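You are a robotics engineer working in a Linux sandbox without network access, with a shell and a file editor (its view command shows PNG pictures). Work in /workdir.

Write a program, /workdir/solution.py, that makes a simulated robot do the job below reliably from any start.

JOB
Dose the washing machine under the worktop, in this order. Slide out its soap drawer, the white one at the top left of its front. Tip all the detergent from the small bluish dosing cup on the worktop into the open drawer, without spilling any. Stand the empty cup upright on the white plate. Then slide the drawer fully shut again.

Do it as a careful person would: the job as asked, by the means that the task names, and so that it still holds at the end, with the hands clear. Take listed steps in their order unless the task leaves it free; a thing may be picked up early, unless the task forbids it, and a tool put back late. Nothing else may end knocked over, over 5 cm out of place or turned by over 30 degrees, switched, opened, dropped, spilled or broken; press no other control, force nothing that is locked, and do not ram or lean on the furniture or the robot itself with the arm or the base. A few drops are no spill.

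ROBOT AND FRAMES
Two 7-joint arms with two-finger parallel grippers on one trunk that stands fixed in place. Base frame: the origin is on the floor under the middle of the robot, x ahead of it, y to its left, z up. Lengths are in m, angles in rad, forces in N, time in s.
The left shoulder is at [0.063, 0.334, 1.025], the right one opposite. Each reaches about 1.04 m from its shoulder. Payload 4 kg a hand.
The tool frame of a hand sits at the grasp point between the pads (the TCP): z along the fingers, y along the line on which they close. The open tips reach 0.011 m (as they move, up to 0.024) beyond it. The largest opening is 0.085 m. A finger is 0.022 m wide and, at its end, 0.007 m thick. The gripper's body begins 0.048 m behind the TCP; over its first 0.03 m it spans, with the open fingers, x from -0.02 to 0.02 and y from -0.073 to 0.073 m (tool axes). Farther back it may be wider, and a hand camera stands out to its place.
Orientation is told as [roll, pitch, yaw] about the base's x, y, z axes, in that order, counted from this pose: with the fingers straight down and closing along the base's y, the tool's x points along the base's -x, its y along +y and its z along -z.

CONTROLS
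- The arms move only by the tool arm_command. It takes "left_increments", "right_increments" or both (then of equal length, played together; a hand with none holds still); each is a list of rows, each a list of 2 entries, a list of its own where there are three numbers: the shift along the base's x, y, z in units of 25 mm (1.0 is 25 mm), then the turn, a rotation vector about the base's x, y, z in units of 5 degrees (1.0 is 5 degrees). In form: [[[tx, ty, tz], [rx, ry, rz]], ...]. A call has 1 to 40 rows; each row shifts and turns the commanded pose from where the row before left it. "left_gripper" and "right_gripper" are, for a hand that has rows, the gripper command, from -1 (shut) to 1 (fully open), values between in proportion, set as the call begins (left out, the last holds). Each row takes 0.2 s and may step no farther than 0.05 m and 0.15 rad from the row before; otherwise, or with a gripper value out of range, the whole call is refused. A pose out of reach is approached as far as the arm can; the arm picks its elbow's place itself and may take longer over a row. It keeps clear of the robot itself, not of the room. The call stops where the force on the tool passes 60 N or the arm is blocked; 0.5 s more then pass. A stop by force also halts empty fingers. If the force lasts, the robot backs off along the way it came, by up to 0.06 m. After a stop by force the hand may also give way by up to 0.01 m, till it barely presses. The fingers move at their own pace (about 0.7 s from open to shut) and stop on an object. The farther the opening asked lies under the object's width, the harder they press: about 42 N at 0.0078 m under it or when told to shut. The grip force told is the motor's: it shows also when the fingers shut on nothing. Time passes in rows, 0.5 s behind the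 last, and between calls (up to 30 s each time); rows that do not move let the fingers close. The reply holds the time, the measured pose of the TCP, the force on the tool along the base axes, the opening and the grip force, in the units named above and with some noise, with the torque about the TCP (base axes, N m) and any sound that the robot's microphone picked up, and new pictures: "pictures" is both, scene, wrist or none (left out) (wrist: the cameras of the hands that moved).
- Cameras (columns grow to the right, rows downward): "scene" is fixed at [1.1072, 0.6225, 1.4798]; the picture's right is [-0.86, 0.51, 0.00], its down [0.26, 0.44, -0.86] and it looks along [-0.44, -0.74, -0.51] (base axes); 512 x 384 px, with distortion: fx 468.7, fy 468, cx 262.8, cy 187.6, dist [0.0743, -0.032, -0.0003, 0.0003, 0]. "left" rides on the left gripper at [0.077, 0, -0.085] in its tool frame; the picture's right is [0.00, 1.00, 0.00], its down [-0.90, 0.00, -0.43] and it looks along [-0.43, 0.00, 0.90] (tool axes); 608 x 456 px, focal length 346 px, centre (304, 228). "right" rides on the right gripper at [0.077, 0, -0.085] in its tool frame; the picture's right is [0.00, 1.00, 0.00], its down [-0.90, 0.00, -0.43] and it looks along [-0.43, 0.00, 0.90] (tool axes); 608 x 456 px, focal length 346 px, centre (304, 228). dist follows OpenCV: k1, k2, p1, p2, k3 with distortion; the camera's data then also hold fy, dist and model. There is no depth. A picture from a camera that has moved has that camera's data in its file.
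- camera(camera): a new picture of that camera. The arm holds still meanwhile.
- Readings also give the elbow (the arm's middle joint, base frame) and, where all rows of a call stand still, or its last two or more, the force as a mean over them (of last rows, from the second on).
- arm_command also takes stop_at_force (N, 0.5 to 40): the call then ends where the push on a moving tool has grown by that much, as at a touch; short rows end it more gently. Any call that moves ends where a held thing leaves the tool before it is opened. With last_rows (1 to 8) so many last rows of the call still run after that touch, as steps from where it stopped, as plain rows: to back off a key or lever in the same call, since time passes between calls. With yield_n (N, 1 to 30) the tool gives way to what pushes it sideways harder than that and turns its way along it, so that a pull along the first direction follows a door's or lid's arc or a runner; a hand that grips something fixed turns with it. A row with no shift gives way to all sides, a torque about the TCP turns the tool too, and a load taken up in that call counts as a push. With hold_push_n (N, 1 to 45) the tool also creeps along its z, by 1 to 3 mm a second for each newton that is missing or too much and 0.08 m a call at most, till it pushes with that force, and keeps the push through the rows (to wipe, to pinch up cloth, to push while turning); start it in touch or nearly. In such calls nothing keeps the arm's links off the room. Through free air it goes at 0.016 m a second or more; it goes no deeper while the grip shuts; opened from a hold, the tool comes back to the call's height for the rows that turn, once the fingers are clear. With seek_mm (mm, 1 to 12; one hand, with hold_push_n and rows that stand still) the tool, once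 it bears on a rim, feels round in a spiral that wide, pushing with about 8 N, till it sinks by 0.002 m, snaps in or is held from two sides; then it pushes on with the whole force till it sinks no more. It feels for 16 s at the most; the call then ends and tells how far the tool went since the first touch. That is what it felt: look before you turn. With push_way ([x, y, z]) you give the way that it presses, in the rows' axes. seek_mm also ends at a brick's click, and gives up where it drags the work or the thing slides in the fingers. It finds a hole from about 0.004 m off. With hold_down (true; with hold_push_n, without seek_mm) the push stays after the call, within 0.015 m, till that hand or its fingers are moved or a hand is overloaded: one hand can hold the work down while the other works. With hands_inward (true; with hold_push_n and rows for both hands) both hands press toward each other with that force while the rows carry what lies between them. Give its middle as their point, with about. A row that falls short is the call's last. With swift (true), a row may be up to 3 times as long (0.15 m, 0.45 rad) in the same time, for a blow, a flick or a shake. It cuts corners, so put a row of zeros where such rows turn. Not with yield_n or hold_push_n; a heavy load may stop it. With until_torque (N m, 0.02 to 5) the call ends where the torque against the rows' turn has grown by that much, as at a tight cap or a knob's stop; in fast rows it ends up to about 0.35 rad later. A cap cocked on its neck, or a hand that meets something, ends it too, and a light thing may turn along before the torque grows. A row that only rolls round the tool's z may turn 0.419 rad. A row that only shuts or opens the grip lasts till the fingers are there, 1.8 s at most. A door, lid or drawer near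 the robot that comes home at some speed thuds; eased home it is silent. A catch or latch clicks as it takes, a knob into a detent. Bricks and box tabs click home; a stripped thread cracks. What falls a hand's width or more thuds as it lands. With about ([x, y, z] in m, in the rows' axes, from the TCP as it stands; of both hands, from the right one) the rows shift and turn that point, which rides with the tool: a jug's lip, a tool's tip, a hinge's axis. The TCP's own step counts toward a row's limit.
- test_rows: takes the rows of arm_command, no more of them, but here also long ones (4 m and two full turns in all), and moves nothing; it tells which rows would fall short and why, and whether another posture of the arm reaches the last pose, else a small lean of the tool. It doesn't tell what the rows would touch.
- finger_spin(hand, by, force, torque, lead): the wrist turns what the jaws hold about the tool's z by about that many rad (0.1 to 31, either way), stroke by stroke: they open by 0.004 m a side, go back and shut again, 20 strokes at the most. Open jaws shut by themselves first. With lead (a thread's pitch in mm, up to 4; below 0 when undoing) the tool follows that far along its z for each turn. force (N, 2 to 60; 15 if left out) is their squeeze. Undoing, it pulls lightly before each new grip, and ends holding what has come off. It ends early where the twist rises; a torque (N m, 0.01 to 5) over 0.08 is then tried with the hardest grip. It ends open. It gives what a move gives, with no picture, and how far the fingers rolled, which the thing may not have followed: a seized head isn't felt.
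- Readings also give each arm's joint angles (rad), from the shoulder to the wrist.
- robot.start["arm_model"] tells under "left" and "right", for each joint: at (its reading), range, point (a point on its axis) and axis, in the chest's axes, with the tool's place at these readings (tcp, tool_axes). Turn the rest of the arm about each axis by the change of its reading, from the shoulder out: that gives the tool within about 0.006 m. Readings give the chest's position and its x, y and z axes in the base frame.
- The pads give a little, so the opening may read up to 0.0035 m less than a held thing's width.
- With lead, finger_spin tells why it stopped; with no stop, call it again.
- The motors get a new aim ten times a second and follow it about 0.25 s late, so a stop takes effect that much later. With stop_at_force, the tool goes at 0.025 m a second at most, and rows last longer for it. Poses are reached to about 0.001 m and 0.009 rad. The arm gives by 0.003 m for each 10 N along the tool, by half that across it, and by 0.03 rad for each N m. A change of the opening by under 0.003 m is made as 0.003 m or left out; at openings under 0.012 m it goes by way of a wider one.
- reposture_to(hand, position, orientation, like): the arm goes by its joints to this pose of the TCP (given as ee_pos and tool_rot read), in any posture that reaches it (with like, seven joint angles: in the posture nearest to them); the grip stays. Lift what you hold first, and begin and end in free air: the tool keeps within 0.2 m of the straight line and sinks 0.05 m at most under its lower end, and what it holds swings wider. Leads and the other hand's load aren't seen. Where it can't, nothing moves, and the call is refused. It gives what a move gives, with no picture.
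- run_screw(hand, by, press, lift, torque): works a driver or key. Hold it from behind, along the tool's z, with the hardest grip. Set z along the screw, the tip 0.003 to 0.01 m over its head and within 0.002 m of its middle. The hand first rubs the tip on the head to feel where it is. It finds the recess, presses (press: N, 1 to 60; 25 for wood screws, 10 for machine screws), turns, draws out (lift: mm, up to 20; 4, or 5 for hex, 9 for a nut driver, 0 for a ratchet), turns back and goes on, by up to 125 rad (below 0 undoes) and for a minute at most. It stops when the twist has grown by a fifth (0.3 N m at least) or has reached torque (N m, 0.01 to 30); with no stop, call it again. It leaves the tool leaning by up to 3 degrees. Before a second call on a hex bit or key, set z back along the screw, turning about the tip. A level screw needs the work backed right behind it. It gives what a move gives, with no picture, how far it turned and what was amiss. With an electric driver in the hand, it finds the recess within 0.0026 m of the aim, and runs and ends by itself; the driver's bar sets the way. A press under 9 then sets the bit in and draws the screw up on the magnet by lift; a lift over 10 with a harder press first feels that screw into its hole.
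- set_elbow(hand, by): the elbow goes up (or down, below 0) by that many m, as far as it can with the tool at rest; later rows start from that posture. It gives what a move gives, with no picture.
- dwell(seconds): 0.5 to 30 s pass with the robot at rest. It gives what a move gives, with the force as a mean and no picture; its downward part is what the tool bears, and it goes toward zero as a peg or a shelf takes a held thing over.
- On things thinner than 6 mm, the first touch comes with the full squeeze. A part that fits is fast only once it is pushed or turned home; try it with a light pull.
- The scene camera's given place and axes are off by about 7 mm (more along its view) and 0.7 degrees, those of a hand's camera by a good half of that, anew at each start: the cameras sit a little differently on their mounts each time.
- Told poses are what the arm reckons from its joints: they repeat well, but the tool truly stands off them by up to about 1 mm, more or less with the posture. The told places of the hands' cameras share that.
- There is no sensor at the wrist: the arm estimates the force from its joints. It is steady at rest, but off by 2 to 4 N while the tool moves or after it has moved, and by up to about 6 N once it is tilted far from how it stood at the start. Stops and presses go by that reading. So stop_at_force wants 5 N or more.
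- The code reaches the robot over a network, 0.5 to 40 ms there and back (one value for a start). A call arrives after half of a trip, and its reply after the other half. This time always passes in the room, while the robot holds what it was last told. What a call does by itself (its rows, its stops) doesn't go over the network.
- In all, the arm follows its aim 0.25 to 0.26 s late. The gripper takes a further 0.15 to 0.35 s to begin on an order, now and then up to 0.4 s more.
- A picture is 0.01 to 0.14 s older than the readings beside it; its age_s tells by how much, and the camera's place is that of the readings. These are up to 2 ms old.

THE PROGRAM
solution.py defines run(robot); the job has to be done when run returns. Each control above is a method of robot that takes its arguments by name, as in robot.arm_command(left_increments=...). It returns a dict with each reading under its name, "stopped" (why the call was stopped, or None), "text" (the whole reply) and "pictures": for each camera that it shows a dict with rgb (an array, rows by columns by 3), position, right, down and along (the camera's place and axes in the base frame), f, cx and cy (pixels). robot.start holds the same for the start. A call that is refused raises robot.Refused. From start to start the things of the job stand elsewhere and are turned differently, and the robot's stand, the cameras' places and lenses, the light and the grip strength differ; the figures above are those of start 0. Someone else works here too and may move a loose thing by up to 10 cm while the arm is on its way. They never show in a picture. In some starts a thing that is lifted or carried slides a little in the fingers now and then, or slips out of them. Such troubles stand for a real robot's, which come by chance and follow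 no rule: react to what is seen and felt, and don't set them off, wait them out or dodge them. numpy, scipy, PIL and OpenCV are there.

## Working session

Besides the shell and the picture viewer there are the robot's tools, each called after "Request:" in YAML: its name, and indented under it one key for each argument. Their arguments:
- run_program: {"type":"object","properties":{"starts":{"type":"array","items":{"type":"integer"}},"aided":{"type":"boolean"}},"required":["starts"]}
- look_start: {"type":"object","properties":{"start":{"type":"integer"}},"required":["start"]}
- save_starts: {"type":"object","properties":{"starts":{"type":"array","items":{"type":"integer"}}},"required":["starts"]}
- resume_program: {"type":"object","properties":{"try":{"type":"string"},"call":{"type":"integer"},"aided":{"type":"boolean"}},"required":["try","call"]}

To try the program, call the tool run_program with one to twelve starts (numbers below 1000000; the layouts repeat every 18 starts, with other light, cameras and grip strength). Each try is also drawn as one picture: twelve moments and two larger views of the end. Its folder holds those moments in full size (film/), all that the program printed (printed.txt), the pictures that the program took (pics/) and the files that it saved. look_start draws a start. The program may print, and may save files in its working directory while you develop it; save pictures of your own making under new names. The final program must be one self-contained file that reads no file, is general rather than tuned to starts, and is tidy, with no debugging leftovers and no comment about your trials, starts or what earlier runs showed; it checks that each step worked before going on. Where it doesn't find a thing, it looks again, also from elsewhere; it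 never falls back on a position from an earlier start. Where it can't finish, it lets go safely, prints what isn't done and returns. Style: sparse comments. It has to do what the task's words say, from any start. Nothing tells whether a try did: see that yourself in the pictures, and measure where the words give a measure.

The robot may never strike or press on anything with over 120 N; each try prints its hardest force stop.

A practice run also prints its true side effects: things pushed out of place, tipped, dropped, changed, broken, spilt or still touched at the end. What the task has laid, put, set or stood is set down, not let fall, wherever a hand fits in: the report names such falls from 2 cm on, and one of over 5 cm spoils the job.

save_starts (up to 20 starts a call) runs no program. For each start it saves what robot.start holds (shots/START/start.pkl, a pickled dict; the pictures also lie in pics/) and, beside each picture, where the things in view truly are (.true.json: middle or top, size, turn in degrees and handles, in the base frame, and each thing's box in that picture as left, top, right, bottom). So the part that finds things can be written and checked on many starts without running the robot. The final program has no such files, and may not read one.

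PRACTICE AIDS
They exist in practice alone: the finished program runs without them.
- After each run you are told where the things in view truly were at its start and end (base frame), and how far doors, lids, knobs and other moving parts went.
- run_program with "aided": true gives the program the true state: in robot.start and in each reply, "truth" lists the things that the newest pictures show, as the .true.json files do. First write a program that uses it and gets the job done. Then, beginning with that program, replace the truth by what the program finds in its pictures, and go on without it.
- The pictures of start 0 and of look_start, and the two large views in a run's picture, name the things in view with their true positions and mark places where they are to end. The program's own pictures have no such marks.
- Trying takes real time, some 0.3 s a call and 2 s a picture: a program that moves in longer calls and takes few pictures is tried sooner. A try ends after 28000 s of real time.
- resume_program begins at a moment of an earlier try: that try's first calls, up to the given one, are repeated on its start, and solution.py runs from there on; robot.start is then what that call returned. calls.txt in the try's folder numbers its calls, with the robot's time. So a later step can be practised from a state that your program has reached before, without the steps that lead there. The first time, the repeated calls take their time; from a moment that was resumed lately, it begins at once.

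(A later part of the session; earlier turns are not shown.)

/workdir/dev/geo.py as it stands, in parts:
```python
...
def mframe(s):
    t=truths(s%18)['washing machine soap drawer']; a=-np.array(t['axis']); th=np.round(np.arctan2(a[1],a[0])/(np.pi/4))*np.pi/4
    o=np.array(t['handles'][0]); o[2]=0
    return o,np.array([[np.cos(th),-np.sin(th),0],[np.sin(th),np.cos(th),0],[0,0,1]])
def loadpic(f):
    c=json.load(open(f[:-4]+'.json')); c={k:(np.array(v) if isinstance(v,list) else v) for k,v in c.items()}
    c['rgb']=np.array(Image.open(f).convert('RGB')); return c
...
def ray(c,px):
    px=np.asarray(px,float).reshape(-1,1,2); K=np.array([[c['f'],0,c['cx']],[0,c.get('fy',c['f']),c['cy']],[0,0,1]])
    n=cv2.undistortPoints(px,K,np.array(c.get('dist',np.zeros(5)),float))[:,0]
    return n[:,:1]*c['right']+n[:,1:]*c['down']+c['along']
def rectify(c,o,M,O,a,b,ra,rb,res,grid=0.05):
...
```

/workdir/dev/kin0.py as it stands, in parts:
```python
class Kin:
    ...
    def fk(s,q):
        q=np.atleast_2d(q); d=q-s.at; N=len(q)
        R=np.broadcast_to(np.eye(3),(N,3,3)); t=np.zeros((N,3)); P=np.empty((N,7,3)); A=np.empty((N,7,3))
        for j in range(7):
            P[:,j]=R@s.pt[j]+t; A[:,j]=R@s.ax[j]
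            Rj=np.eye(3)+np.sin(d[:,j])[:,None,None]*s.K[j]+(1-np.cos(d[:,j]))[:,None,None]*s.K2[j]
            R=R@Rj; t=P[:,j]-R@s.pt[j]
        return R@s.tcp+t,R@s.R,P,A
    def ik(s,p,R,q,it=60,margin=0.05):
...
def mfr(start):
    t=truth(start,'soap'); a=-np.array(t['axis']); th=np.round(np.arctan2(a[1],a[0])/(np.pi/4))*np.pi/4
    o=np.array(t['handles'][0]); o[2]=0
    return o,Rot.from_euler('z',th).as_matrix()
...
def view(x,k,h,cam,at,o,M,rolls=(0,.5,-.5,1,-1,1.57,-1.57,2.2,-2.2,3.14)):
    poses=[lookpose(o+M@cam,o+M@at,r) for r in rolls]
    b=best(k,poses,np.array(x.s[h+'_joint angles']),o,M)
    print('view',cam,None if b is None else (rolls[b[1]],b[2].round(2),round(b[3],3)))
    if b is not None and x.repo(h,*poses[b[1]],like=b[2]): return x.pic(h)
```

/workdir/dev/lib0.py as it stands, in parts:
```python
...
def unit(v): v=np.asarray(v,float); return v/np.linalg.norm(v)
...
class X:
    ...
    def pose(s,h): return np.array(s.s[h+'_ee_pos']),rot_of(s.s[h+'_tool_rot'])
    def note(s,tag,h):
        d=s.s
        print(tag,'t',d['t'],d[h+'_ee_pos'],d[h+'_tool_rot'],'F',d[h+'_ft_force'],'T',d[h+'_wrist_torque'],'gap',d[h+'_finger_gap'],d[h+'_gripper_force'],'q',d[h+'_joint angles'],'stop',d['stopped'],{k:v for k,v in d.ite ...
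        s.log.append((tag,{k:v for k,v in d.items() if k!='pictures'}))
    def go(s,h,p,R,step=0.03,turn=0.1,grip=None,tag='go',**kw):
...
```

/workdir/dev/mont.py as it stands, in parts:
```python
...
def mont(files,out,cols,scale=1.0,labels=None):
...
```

View /workdir/view/a.png

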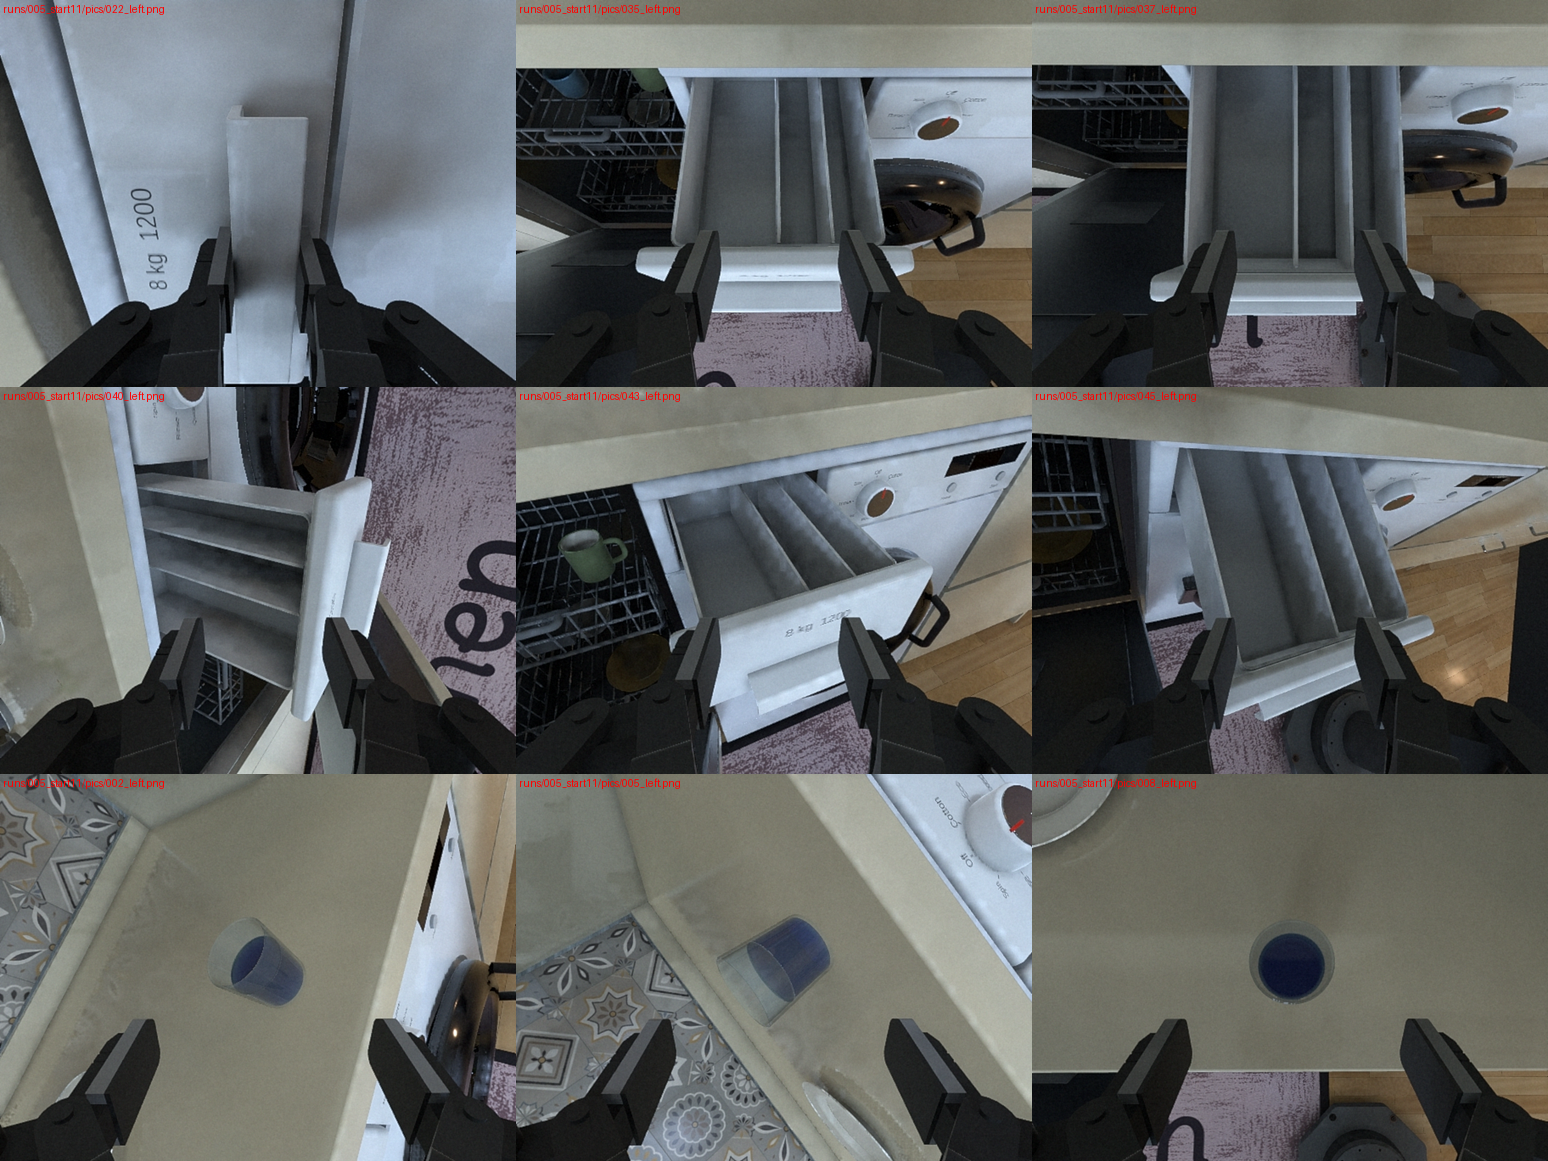

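```bash
cd /workdir; cat >> dev/geo.py <<'E'
from scipy.spatial.transform import Rotation as Rot
def fixcam(c,x):
    A=np.column_stack([c['right'],c['down'],c['along']]); c=dict(c); c['position']=c['position']+A@x[:3]; A=A@Rot.from_rotvec(x[3:6]).as_matrix(); c['right'],c['down'],c['along']=A.T; return c
E
cat > dev/t.py <<'E'
import sys; sys.path.insert(0,'dev')
from geo import *; from mont import mont
d='runs/005_start11/pics/'; o,M=mframe(11); x=np.array([-0.0025,-0.0007,0.0037,-0.0123,0.0015,-0.0001])
L=lambda n:fixcam(loadpic(d+n+'_left.png'),x)
ims=[rectify(L(n),o,M,(0,0,.805),(0,1,0),(1,0,0),(0.13,-0.13),(0.04,-0.2),0.0005,0.02) for n in ['037','040','045']]
C=(np.array([.609,-.242,0])-o)@M; Pl=(np.array([.913,-.208,0])-o)@M
for n,cc,w in [('005',C,.052),('013',Pl,.13)]:
    c=L(n); dirn=(c['position']-o)@M-cc; dirn[2]=0; dirn/=np.linalg.norm(dirn); side=np.cross([0,0,1],dirn)
    ims.append(rectify(c,o,M,cc,side,(0,0,1),(-w,w),(.93+w*.92,.93-w*.92),w/260,0.01 if w<.1 else .02))
ims.append(rectify(L('011'),o,M,Pl+(0,0,.908),(0,1,0),(1,0,0),(0.13,-0.13),(0.12,-0.12),0.0005,0.02))
mont(ims,'view/a.png',3)
E
python3 dev/t.py
```

```text
(no output)
```

View /workdir/view/a.png

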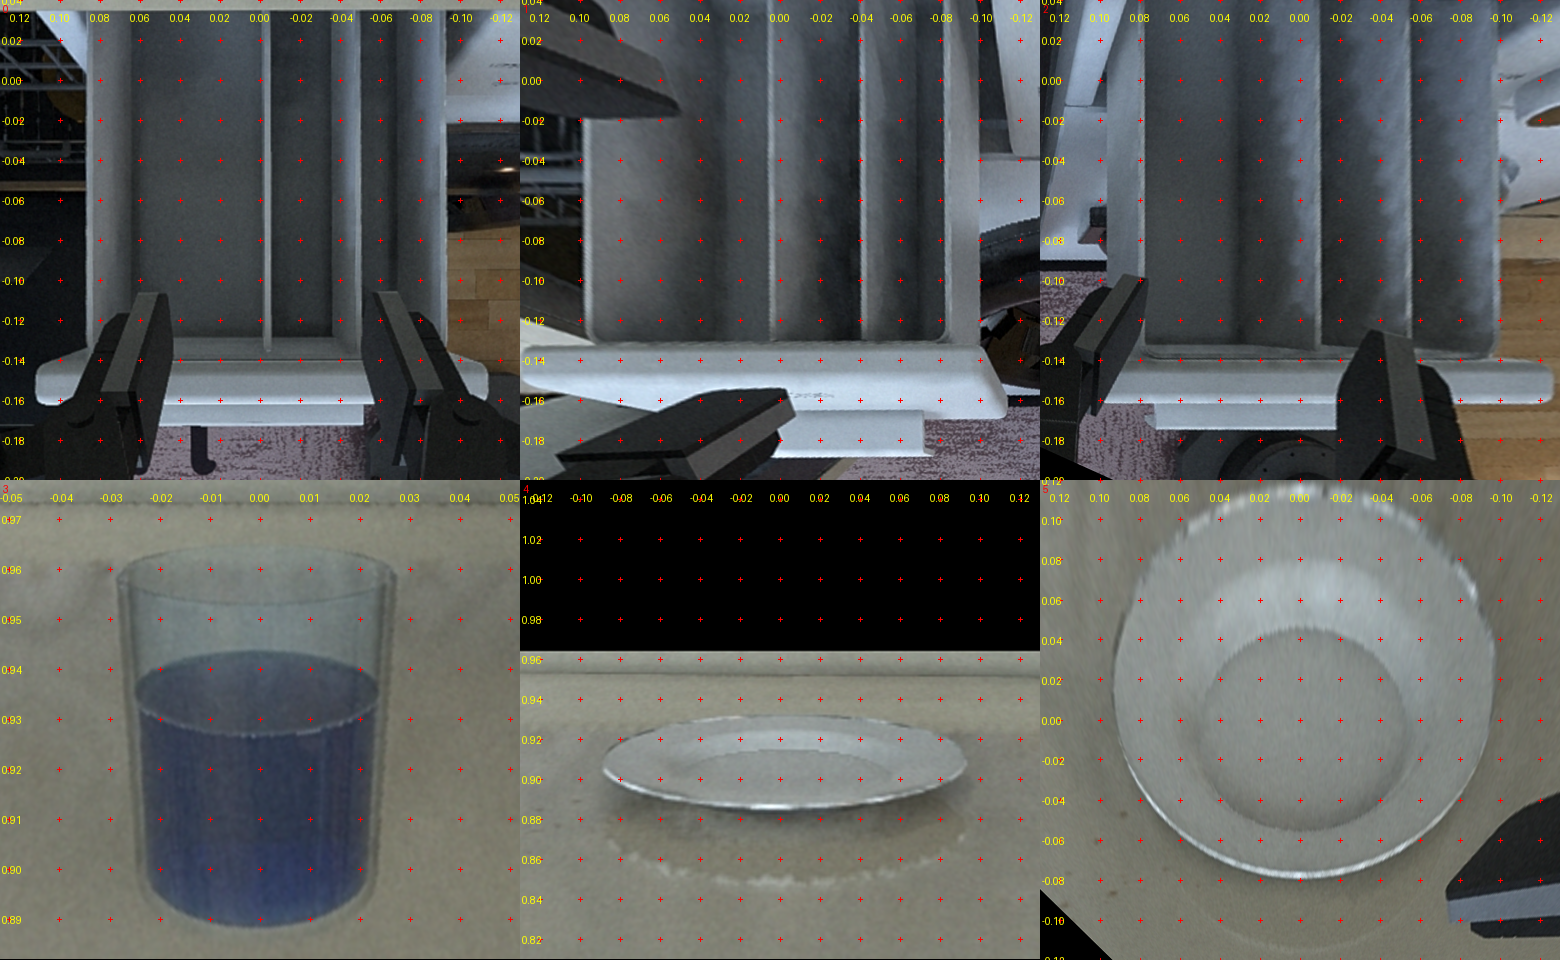

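```bash
cd /workdir; cat > dev/t.py <<'E'
exec(open('dev/lib0.py').read()); exec(open('dev/kin0.py').read())
import re
np.set_printoptions(precision=3,suppress=True,linewidth=150)
for run,s in [('003_start12',12),('005_start11',11),('002_start12',12)]:
    d=pickle.load(open(f'shots/{s}/start.pkl','rb')); k=Kin(d,'left'); q=np.array(d['left_joint angles'])
    for l in open(f'runs/{run}/printed.txt'):
        m=re.match(r'(go|repo|grip) .* q (\[.*?\])',l)
        if not m: continue
        q1=np.array(eval(m[2]))
        if m[1]=='go':
            p0,Ra,_,_=k.fk(q); p1,Rb,_,_=k.fk(q1); rv=Rot.from_matrix(Rb[0]@Ra[0].T).as_rotvec(); qq=q.copy()
            for t in np.linspace(0,1,40)[1:]:
                qq,e=k.ik(p0[0]+t*(p1[0]-p0[0]),Rot.from_rotvec(t*rv).as_matrix()@Ra[0],qq,it=3,margin=0)
            print(q1,'moved',np.abs(q1-q).max().round(3),'err',q1-qq[0])
        q=q1
E
python3 dev/t.py
```

```text
[-0.051  0.079  0.513  1.372 -0.04   1.703 -1.801] moved 0.782 err [-0.005 -0.    -0.006 -0.     0.    -0.    -0.001]
[-0.093  0.077  0.463  1.372 -0.037  1.7   -1.019] moved 0.782 err [-0.004 -0.    -0.004 -0.     0.    -0.    -0.   ]
[-0.133  0.073  0.414  1.375 -0.03   1.696 -0.241] moved 0.778 err [-0.005 -0.    -0.005 -0.     0.    -0.    -0.   ]
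[-0.171  0.075  0.368  1.372 -0.023  1.698  0.534] moved 0.775 err [-0.004  0.    -0.004 -0.     0.    -0.    -0.   ]
[ 0.063 -0.501  0.585  2.525 -0.401  0.349  0.894] moved 1.349 err [-0.007  0.002 -0.003 -0.    -0.015  0.002  0.016]
[ 0.072 -0.497  0.593  2.527 -0.403  0.344  0.897] moved 0.009 err [ 0.    -0.     0.     0.     0.001 -0.    -0.001]
[ 0.072 -0.497  0.593  2.527 -0.403  0.344  0.897] moved 0.0 err [-0. -0. -0.  0.  0. -0. -0.]
[ 0.072 -0.497  0.593  2.527 -0.403  0.344  0.897] moved 0.0 err [-0. -0. -0.  0.  0. -0. -0.]
[ 0.072 -0.497  0.593  2.527 -0.403  0.344  0.897] moved 0.0 err [-0. -0. -0.  0.  0. -0. -0.]
[ 0.354  1.468  0.009  1.63   0.435 -1.532  1.545] moved 0.185 err [ 0.001 -0.     0.001  0.    -0.001 -0.    -0.001]
[ 0.351  1.471  0.009  1.637  0.436 -1.555  1.55 ] moved 0.016 err [ 0. -0.  0.  0. -0. -0. -0.]
[ 0.347  1.471  0.012  1.658  0.44  -1.574  1.557] moved 0.021 err [-0.  0. -0. -0.  0.  0.  0.]
[ 0.34   1.471  0.017  1.686  0.447 -1.599  1.562] moved 0.028 err [ 0.001 -0.     0.001  0.    -0.    -0.    -0.001]
[ 0.321  1.47   0.035  1.772  0.473 -1.676  1.587] moved 0.086 err [-0.  0. -0. -0.  0.  0.  0.]
[ 0.274  1.487  0.059  1.895  0.536 -1.81   1.642] moved 0.134 err [-0.01  -0.    -0.011 -0.     0.009  0.007  0.012]
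[ 0.166  1.52   0.033  2.005  0.665 -1.897  1.777] moved 0.135 err [-0.071 -0.003 -0.075 -0.002  0.062  0.056  0.081]
[ 0.044  1.55  -0.028  2.058  0.792 -1.894  1.916] moved 0.139 err [-0.096  0.001 -0.097 -0.003  0.077  0.088  0.101]
[-0.106  1.599 -0.045  2.147  0.934 -1.873  2.065] moved 0.15 err [-0.102  0.003 -0.094 -0.003  0.064  0.107  0.09 ]
[-0.232  1.218 -0.209  2.419  0.932 -1.703  2.07 ] moved 0.381 err [-0.109  0.019 -0.131 -0.004  0.015  0.11   0.086]
[ 0.7    0.269  1.618  1.389 -0.274  1.752 -3.058] moved 1.056 err [ 0.239  0.156  0.493  0.009 -0.171  0.043 -0.004]
[ 0.461  0.71   2.112  1.396 -0.679  2.051 -3.061] moved 0.494 err [-0.003  0.003  0.003 -0.    -0.003  0.009 -0.007]
[ 0.463  0.71   2.115  1.403 -0.677  2.047 -3.063] moved 0.007 err [ 0.002 -0.002 -0.003 -0.     0.002  0.005 -0.009]
[ 0.469  0.714  2.128  1.412 -0.681  2.04  -3.067] moved 0.013 err [ 0.006 -0.007 -0.007  0.     0.006 -0.002 -0.013]
```

```bash
cd /workdir; cat > dev/t.py <<'E'
import sys; sys.path.insert(0,'dev')
from geo import *; from mont import mont
ims=[]
o,M=mframe(3); c=loadpic('shots/3/pics/000_left.png')
ims.append(rectify(c,o,M,(-.263,0,.752),(0,1,0),(.88,0,.47),(0.75,0.05),(.2,-.15),0.0012,0.05))
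o,M=mframe(15); c=loadpic('shots/15/pics/000_left.png')
ims.append(rectify(c,o,M,(.024,0,0),(0,1,0),(0,0,1),(0.2,-0.55),(.92,.1),0.0015,0.05))
o,M=mframe(12); c=loadpic('shots/12/pics/000_scene.png')
ims.append(rectify(c,o,M,(.024,0,0),(0,1,0),(0,0,1),(0.2,-0.55),(.92,.1),0.0015,0.05))
for s in [10,14,9]:
    o,M=mframe(s); c=loadpic(f'shots/{s}/pics/000_scene.png')
    ims.append(rectify(c,o,M,(0,-.5,0),(1,0,0),(0,0,1),(0.75,-0.2),(1.7,.8),0.0018,0.1))
mont(ims,'view/a.png',3,0.9)
E
python3 dev/t.py
cat > dev/e1.py <<'E'
def run(robot):
    x=X(robot); o,M=mfr(robot.start); k=Kin(robot.start,'left'); kr=Kin(robot.start,'right')
    p,R=x.pose('right'); P=(p-o)@M
    for a in [0,-1.571]:
        x.go('right',p,Rot.from_euler('z',a).as_matrix()@R)
        view(x,k,'left',P+M.T@np.array([0,.42,.12]),P+(0,0,.12),o,M,rolls=(0,1.57,-1.57,3.14)); x.note('right','right')
    S=(np.array([.06,.334,1.3])-o)@M
    for d in [(1,0,.2),(.5,1,0),(-.5,1,0),(1,-1,.1)]:
        view(x,k,'left',S+unit(d)*.3*(1,1,0)+(0,0,.05),S+unit(d)*1.5,o,M,rolls=(0,1.57,-1.57,3.14))
E
cat dev/lib0.py dev/kin0.py dev/e1.py > solution.py
```

```text
(no output)
```

View /workdir/view/a.png

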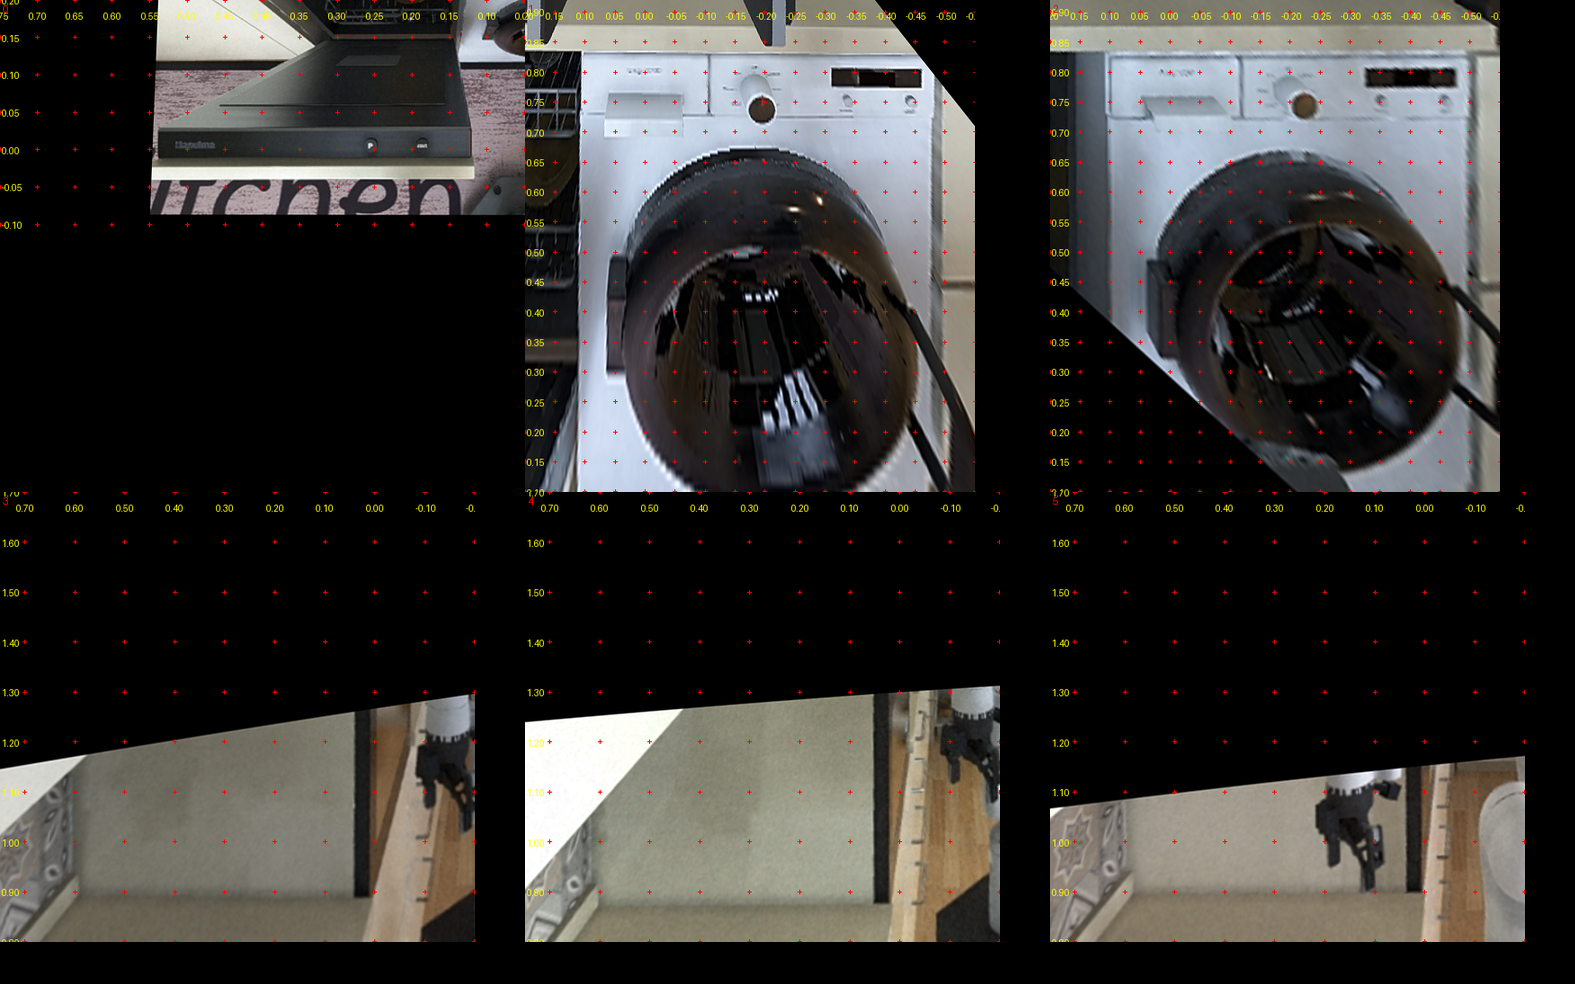

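```bash
cd /workdir; cat > dev/t.py <<'E'
import sys; sys.path.insert(0,'dev')
from geo import *
A=[];b=[]
for s,px in [(15,(100,44)),(14,(50,180)),(10,(60,108)),(9,(50,100))]:
    o,M=mframe(s); c=loadpic(f'shots/{s}/pics/000_scene.png'); r=ray(c,px)[0]@M; p=(c['position']-o)@M
    n=np.array([r[2],-r[0]]); n/=np.linalg.norm(n); A.append(n); b.append(n@p[[0,2]])
x=np.linalg.lstsq(np.array(A),np.array(b),rcond=None)[0]; print(x,np.array(A)@x-b)
E
python3 dev/t.py
```

```text
[0.11054531 1.5906597 ] [ 6.45361422e-04  2.78118460e-05  7.68477575e-03 -8.30331466e-03]
```

Request:
run_program:
  starts: [17]
  aided: true

```text
start 17: the program ran to its end; ended at 42 s after 13 calls; force stops 0; side effects: none; picture: runs/006_start17/film.png
truly, at the start (base frame, m): washing machine soap drawer middle [0.895, -0.091, 0.77], slid to 0.0 (shut 0.0, open 0.2); detergent dosing cup middle [0.808, 0.059, 0.93], turned -17.0 degrees; white side plate middle [0.644, 0.32, 0.91], turned -156.0 degrees; dishwasher programme key middle [0.451, -0.164, 0.75], slid to -0.0 (shut 0.0, open 0.003)
truly, at the end (base frame, m): washing machine soap drawer middle [0.895, -0.091, 0.77], slid to 0.0 (shut 0.0, open 0.2); detergent dosing cup middle [0.808, 0.059, 0.93], turned -17.0 degrees; white side plate middle [0.644, 0.32, 0.91], turned -156.0 degrees; dishwasher programme key middle [0.451, -0.164, 0.75], slid to -0.0 (shut 0.0, open 0.003)
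truly, parts that move: washing machine soap drawer slides from 0 (shut) to 200 (open) mm: 0 at the start, 0 to 0 on the way, 0 at the end; dishwasher programme key slides from 0 (shut) to 3 (open) mm: -0 at the start, -0 to -0 on the way, -0 at the end; boiler cupboard right door turns from 0 (shut) to 95 (open) degrees: -0 at the start, -0 to -0 on the way, -0 at the end
go t 1.2 [0.332, -0.1766, 1.1771] [0.0, 0.0, 0.0] F [0.1, -0.1, 0.0] T [0.02, 0.0, -0.01] gap 0.0852 0.0 q [0.506, 0.002, -0.002, 1.44, 0.0, 1.702, 2.634] stop None {}
view [-0.05706352  0.63024427  1.2971    ] (3.14, array([ 0.32, -0.1 ,  0.55,  1.6 , -1.07,  1.8 , -1.53]), np.float64(0.127))
repo t 13.8 [0.3321, 0.1338, 1.3298] [0.005, -1.126, -1.576] F [0.0, 1.1, 1.2] T [-0.11, 0.01, 0.27] gap 0.0852 0.0 q [0.269, -0.096, 0.504, 1.595, -1.08, 1.81, -1.52] stop None {}
right t 13.8 [0.332, -0.1767, 1.1771] [0.0, 0.0, 0.0] F [0.3, -0.4, 0.0] T [0.07, 0.06, -0.03] gap 0.0852 0.0 q [0.506, 0.0, -0.002, 1.44, 0.0, 1.702, 2.632] stop None {}
go t 17.5 [0.3318, -0.1767, 1.1771] [0.0, -0.002, -1.574] F [0.2, -1.3, 0.4] T [0.1, -0.05, 0.17] gap 0.0852 0.1 q [0.49, 0.002, -0.019, 1.438, 0.002, 1.702, 1.056] stop None {}
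view [-0.05706352  0.63024427  1.2971    ] (3.14, array([ 0.27, -0.1 ,  0.5 ,  1.6 , -1.08,  1.81, -1.52]), np.float64(0.127))
repo t 18.4 [0.3321, 0.1338, 1.3298] [0.005, -1.126, -1.578] F [0.3, 0.7, 1.1] T [-0.1, 0.02, 0.24] gap 0.0852 0.1 q [0.271, -0.096, 0.504, 1.595, -1.08, 1.81, -1.52] stop None {}
right t 18.4 [0.3318, -0.1767, 1.1771] [0.0, -0.002, -1.574] F [0.1, -1.5, 0.5] T [0.13, -0.07, 0.17] gap 0.0852 0.1 q [0.49, 0.002, -0.019, 1.438, 0.002, 1.702, 1.056] stop None {}
view [0.10891223 0.8867119  1.35      ] (1.57, array([-0.47, -0.39,  0.87,  2.18, -1.73,  1.  , -2.51]), np.float64(0.029))
refused it found no way there; nothing moved
view [-0.0510979   1.15504006  1.35      ] (-1.57, array([ 0.1 , -0.37,  0.75,  2.06,  1.75,  1.76,  2.95]), np.float64(0.127))
repo t 33.2 [-0.037, 0.7324, 1.3451] [1.539, 0.022, 0.768] F [2.3, -2.4, -1.2] T [-0.04, 0.07, -0.02] gap 0.0852 0.5 q [0.03, -0.347, 0.714, 2.061, 1.733, 1.726, 2.937] stop None {}
view [-0.31942606  1.15504006  1.35      ] (-1.57, array([-0.81, -0.37,  0.75,  2.06,  1.75,  1.78,  2.95]), np.float64(0.172))
repo t 36.2 [-0.3189, 0.4945, 1.3453] [1.531, 0.021, 1.691] F [-1.4, -0.4, -0.1] T [-0.05, -0.07, 0.04] gap 0.0852 0.1 q [-0.838, -0.367, 0.735, 2.056, 1.738, 1.765, 2.95] stop None {}
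view [0.02634171 0.67510822 1.35      ] (-1.57, array([-0.52, -0.46, -0.86,  2.07,  1.5 ,  0.7 ,  2.79]), np.float64(0.062))
repo t 42.1 [0.4685, 0.3015, 1.3548] [1.611, -0.021, -1.122] F [-1.1, -0.8, -0.7] T [0.05, -0.3, 0.25] gap 0.0852 0.1 q [-0.487, -0.445, -0.855, 2.07, 1.508, 0.735, 2.794] stop None {}
```

```bash
cd /workdir; ls runs/006_start17/pics/*left.png; cat > dev/t.py <<'E'
import sys,glob; sys.path.insert(0,'dev')
from geo import *; from mont import mont
F=sorted(glob.glob('runs/006_start17/pics/*left.png'))[1:]
ims=[rectify(loadpic(f),np.array([.332,-.1767,1.1771]),np.eye(3),(0,0,0),(1,0,0),(0,0,1),(0.2,-0.2),(.36,-.04),0.0008,0.04) for f in F[:2]]
ims+=[Image.open(f).rotate(a,expand=True) for f,a in zip(F[2:],[-90,-90,-90])]
mont(ims,'view/a.png',3,0.85)
E
python3 dev/t.py
```

```text
runs/006_start17/pics/000_left.png
runs/006_start17/pics/004_left.png
runs/006_start17/pics/007_left.png
runs/006_start17/pics/011_left.png
runs/006_start17/pics/013_left.png
runs/006_start17/pics/016_left.png
```

View /workdir/view/a.png

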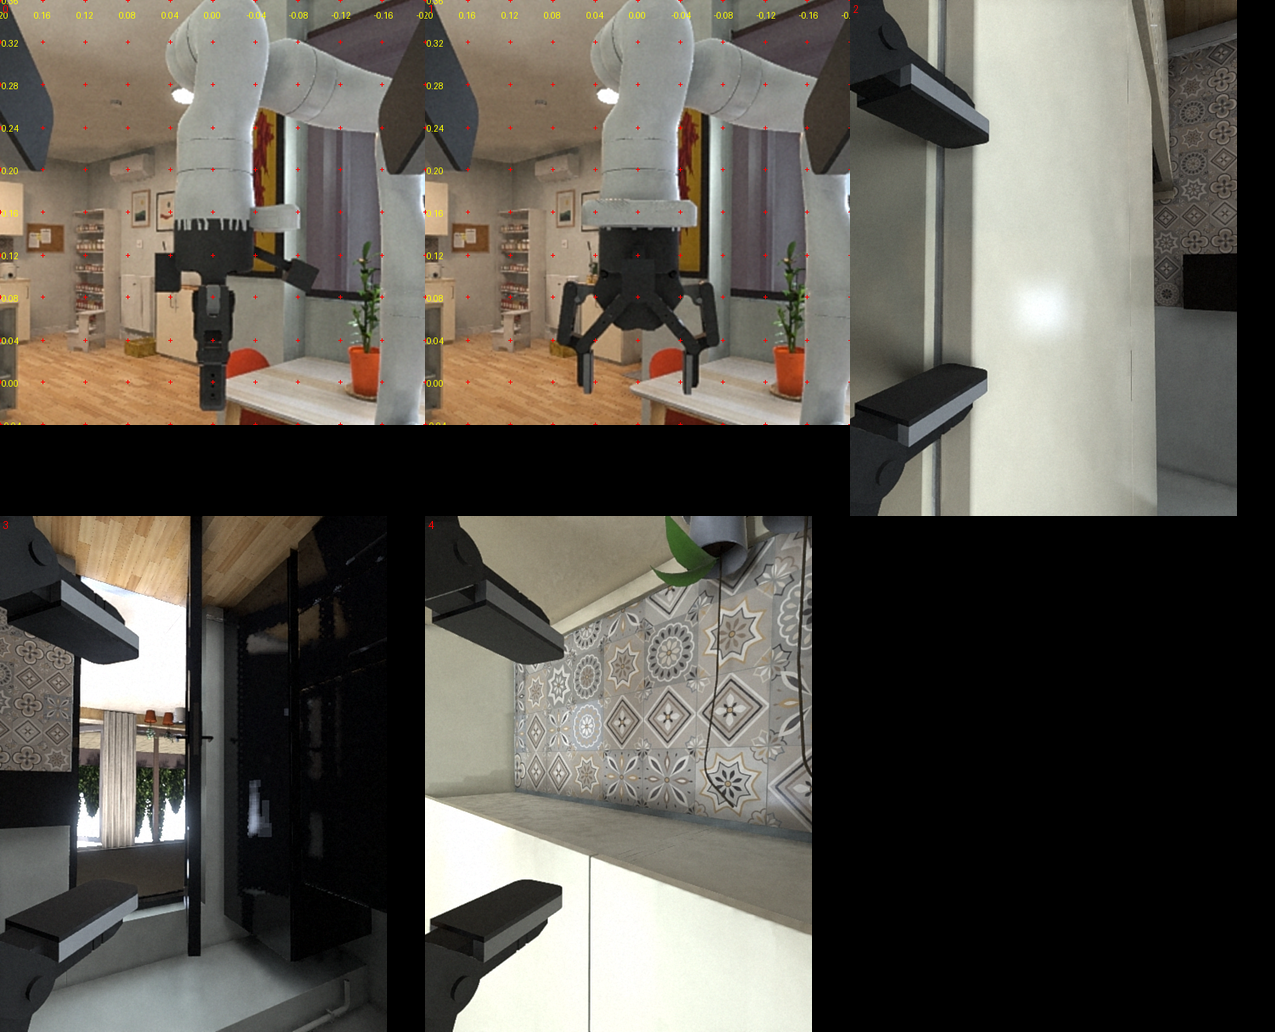

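```bash
cd /workdir; cat > dev/t.py <<'E'
import sys; sys.path.insert(0,'dev')
from geo import *
A=[];b=[]
for s,f,px in [(15,0,(100,44)),(14,0,(50,180)),(10,0,(60,108)),(9,0,(50,100)),(17,'runs/006_start17/pics/016_left.png',(400,261))]:
    o,M=mframe(s); c=loadpic(f or f'shots/{s}/pics/000_scene.png'); r=ray(c,px)[0]@M; p=(c['position']-o)@M
    n=np.array([r[2],-r[0]]); n/=np.linalg.norm(n); A.append(n); b.append(n@p[[0,2]]); print(p,r)
x=np.linalg.lstsq(np.array(A),np.array(b),rcond=None)[0]; print(x,np.array(A)@x-b)
im=Image.open('shots/15/pics/000_scene.png'); print([ (y,im.getpixel((100,y))) for y in range(36,56,2)])
E
python3 dev/t.py
```

```text
[-0.7623  1.1418  1.9052] [ 0.81871786 -0.64403139 -0.29439154]
[-0.11745044  0.80263691  1.8944    ] [ 0.51585366 -0.65341157 -0.68712533]
[-0.2522957   0.89420724  1.9563    ] [ 0.62591576 -0.63737048 -0.61220131]
[-0.08082231  0.80009132  1.755     ] [ 0.67403379 -0.67217671 -0.61853199]
[0.02630437 0.67457987 1.3495    ] [ 0.63352661 -0.76217108  0.32206766]
[0.22866373 1.48657442] [ 0.05862379 -0.03194261 -0.00049724 -0.01147663 -0.03048702]
[(36, (213, 223, 217)), (38, (213, 223, 217)), (40, (215, 224, 218)), (42, (214, 224, 218)), (44, (212, 222, 216)), (46, (213, 224, 218)), (48, (212, 222, 216)), (50, (213, 222, 217)), (52, (214, 223, 218)), (54, (213, 222, 216))]
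```

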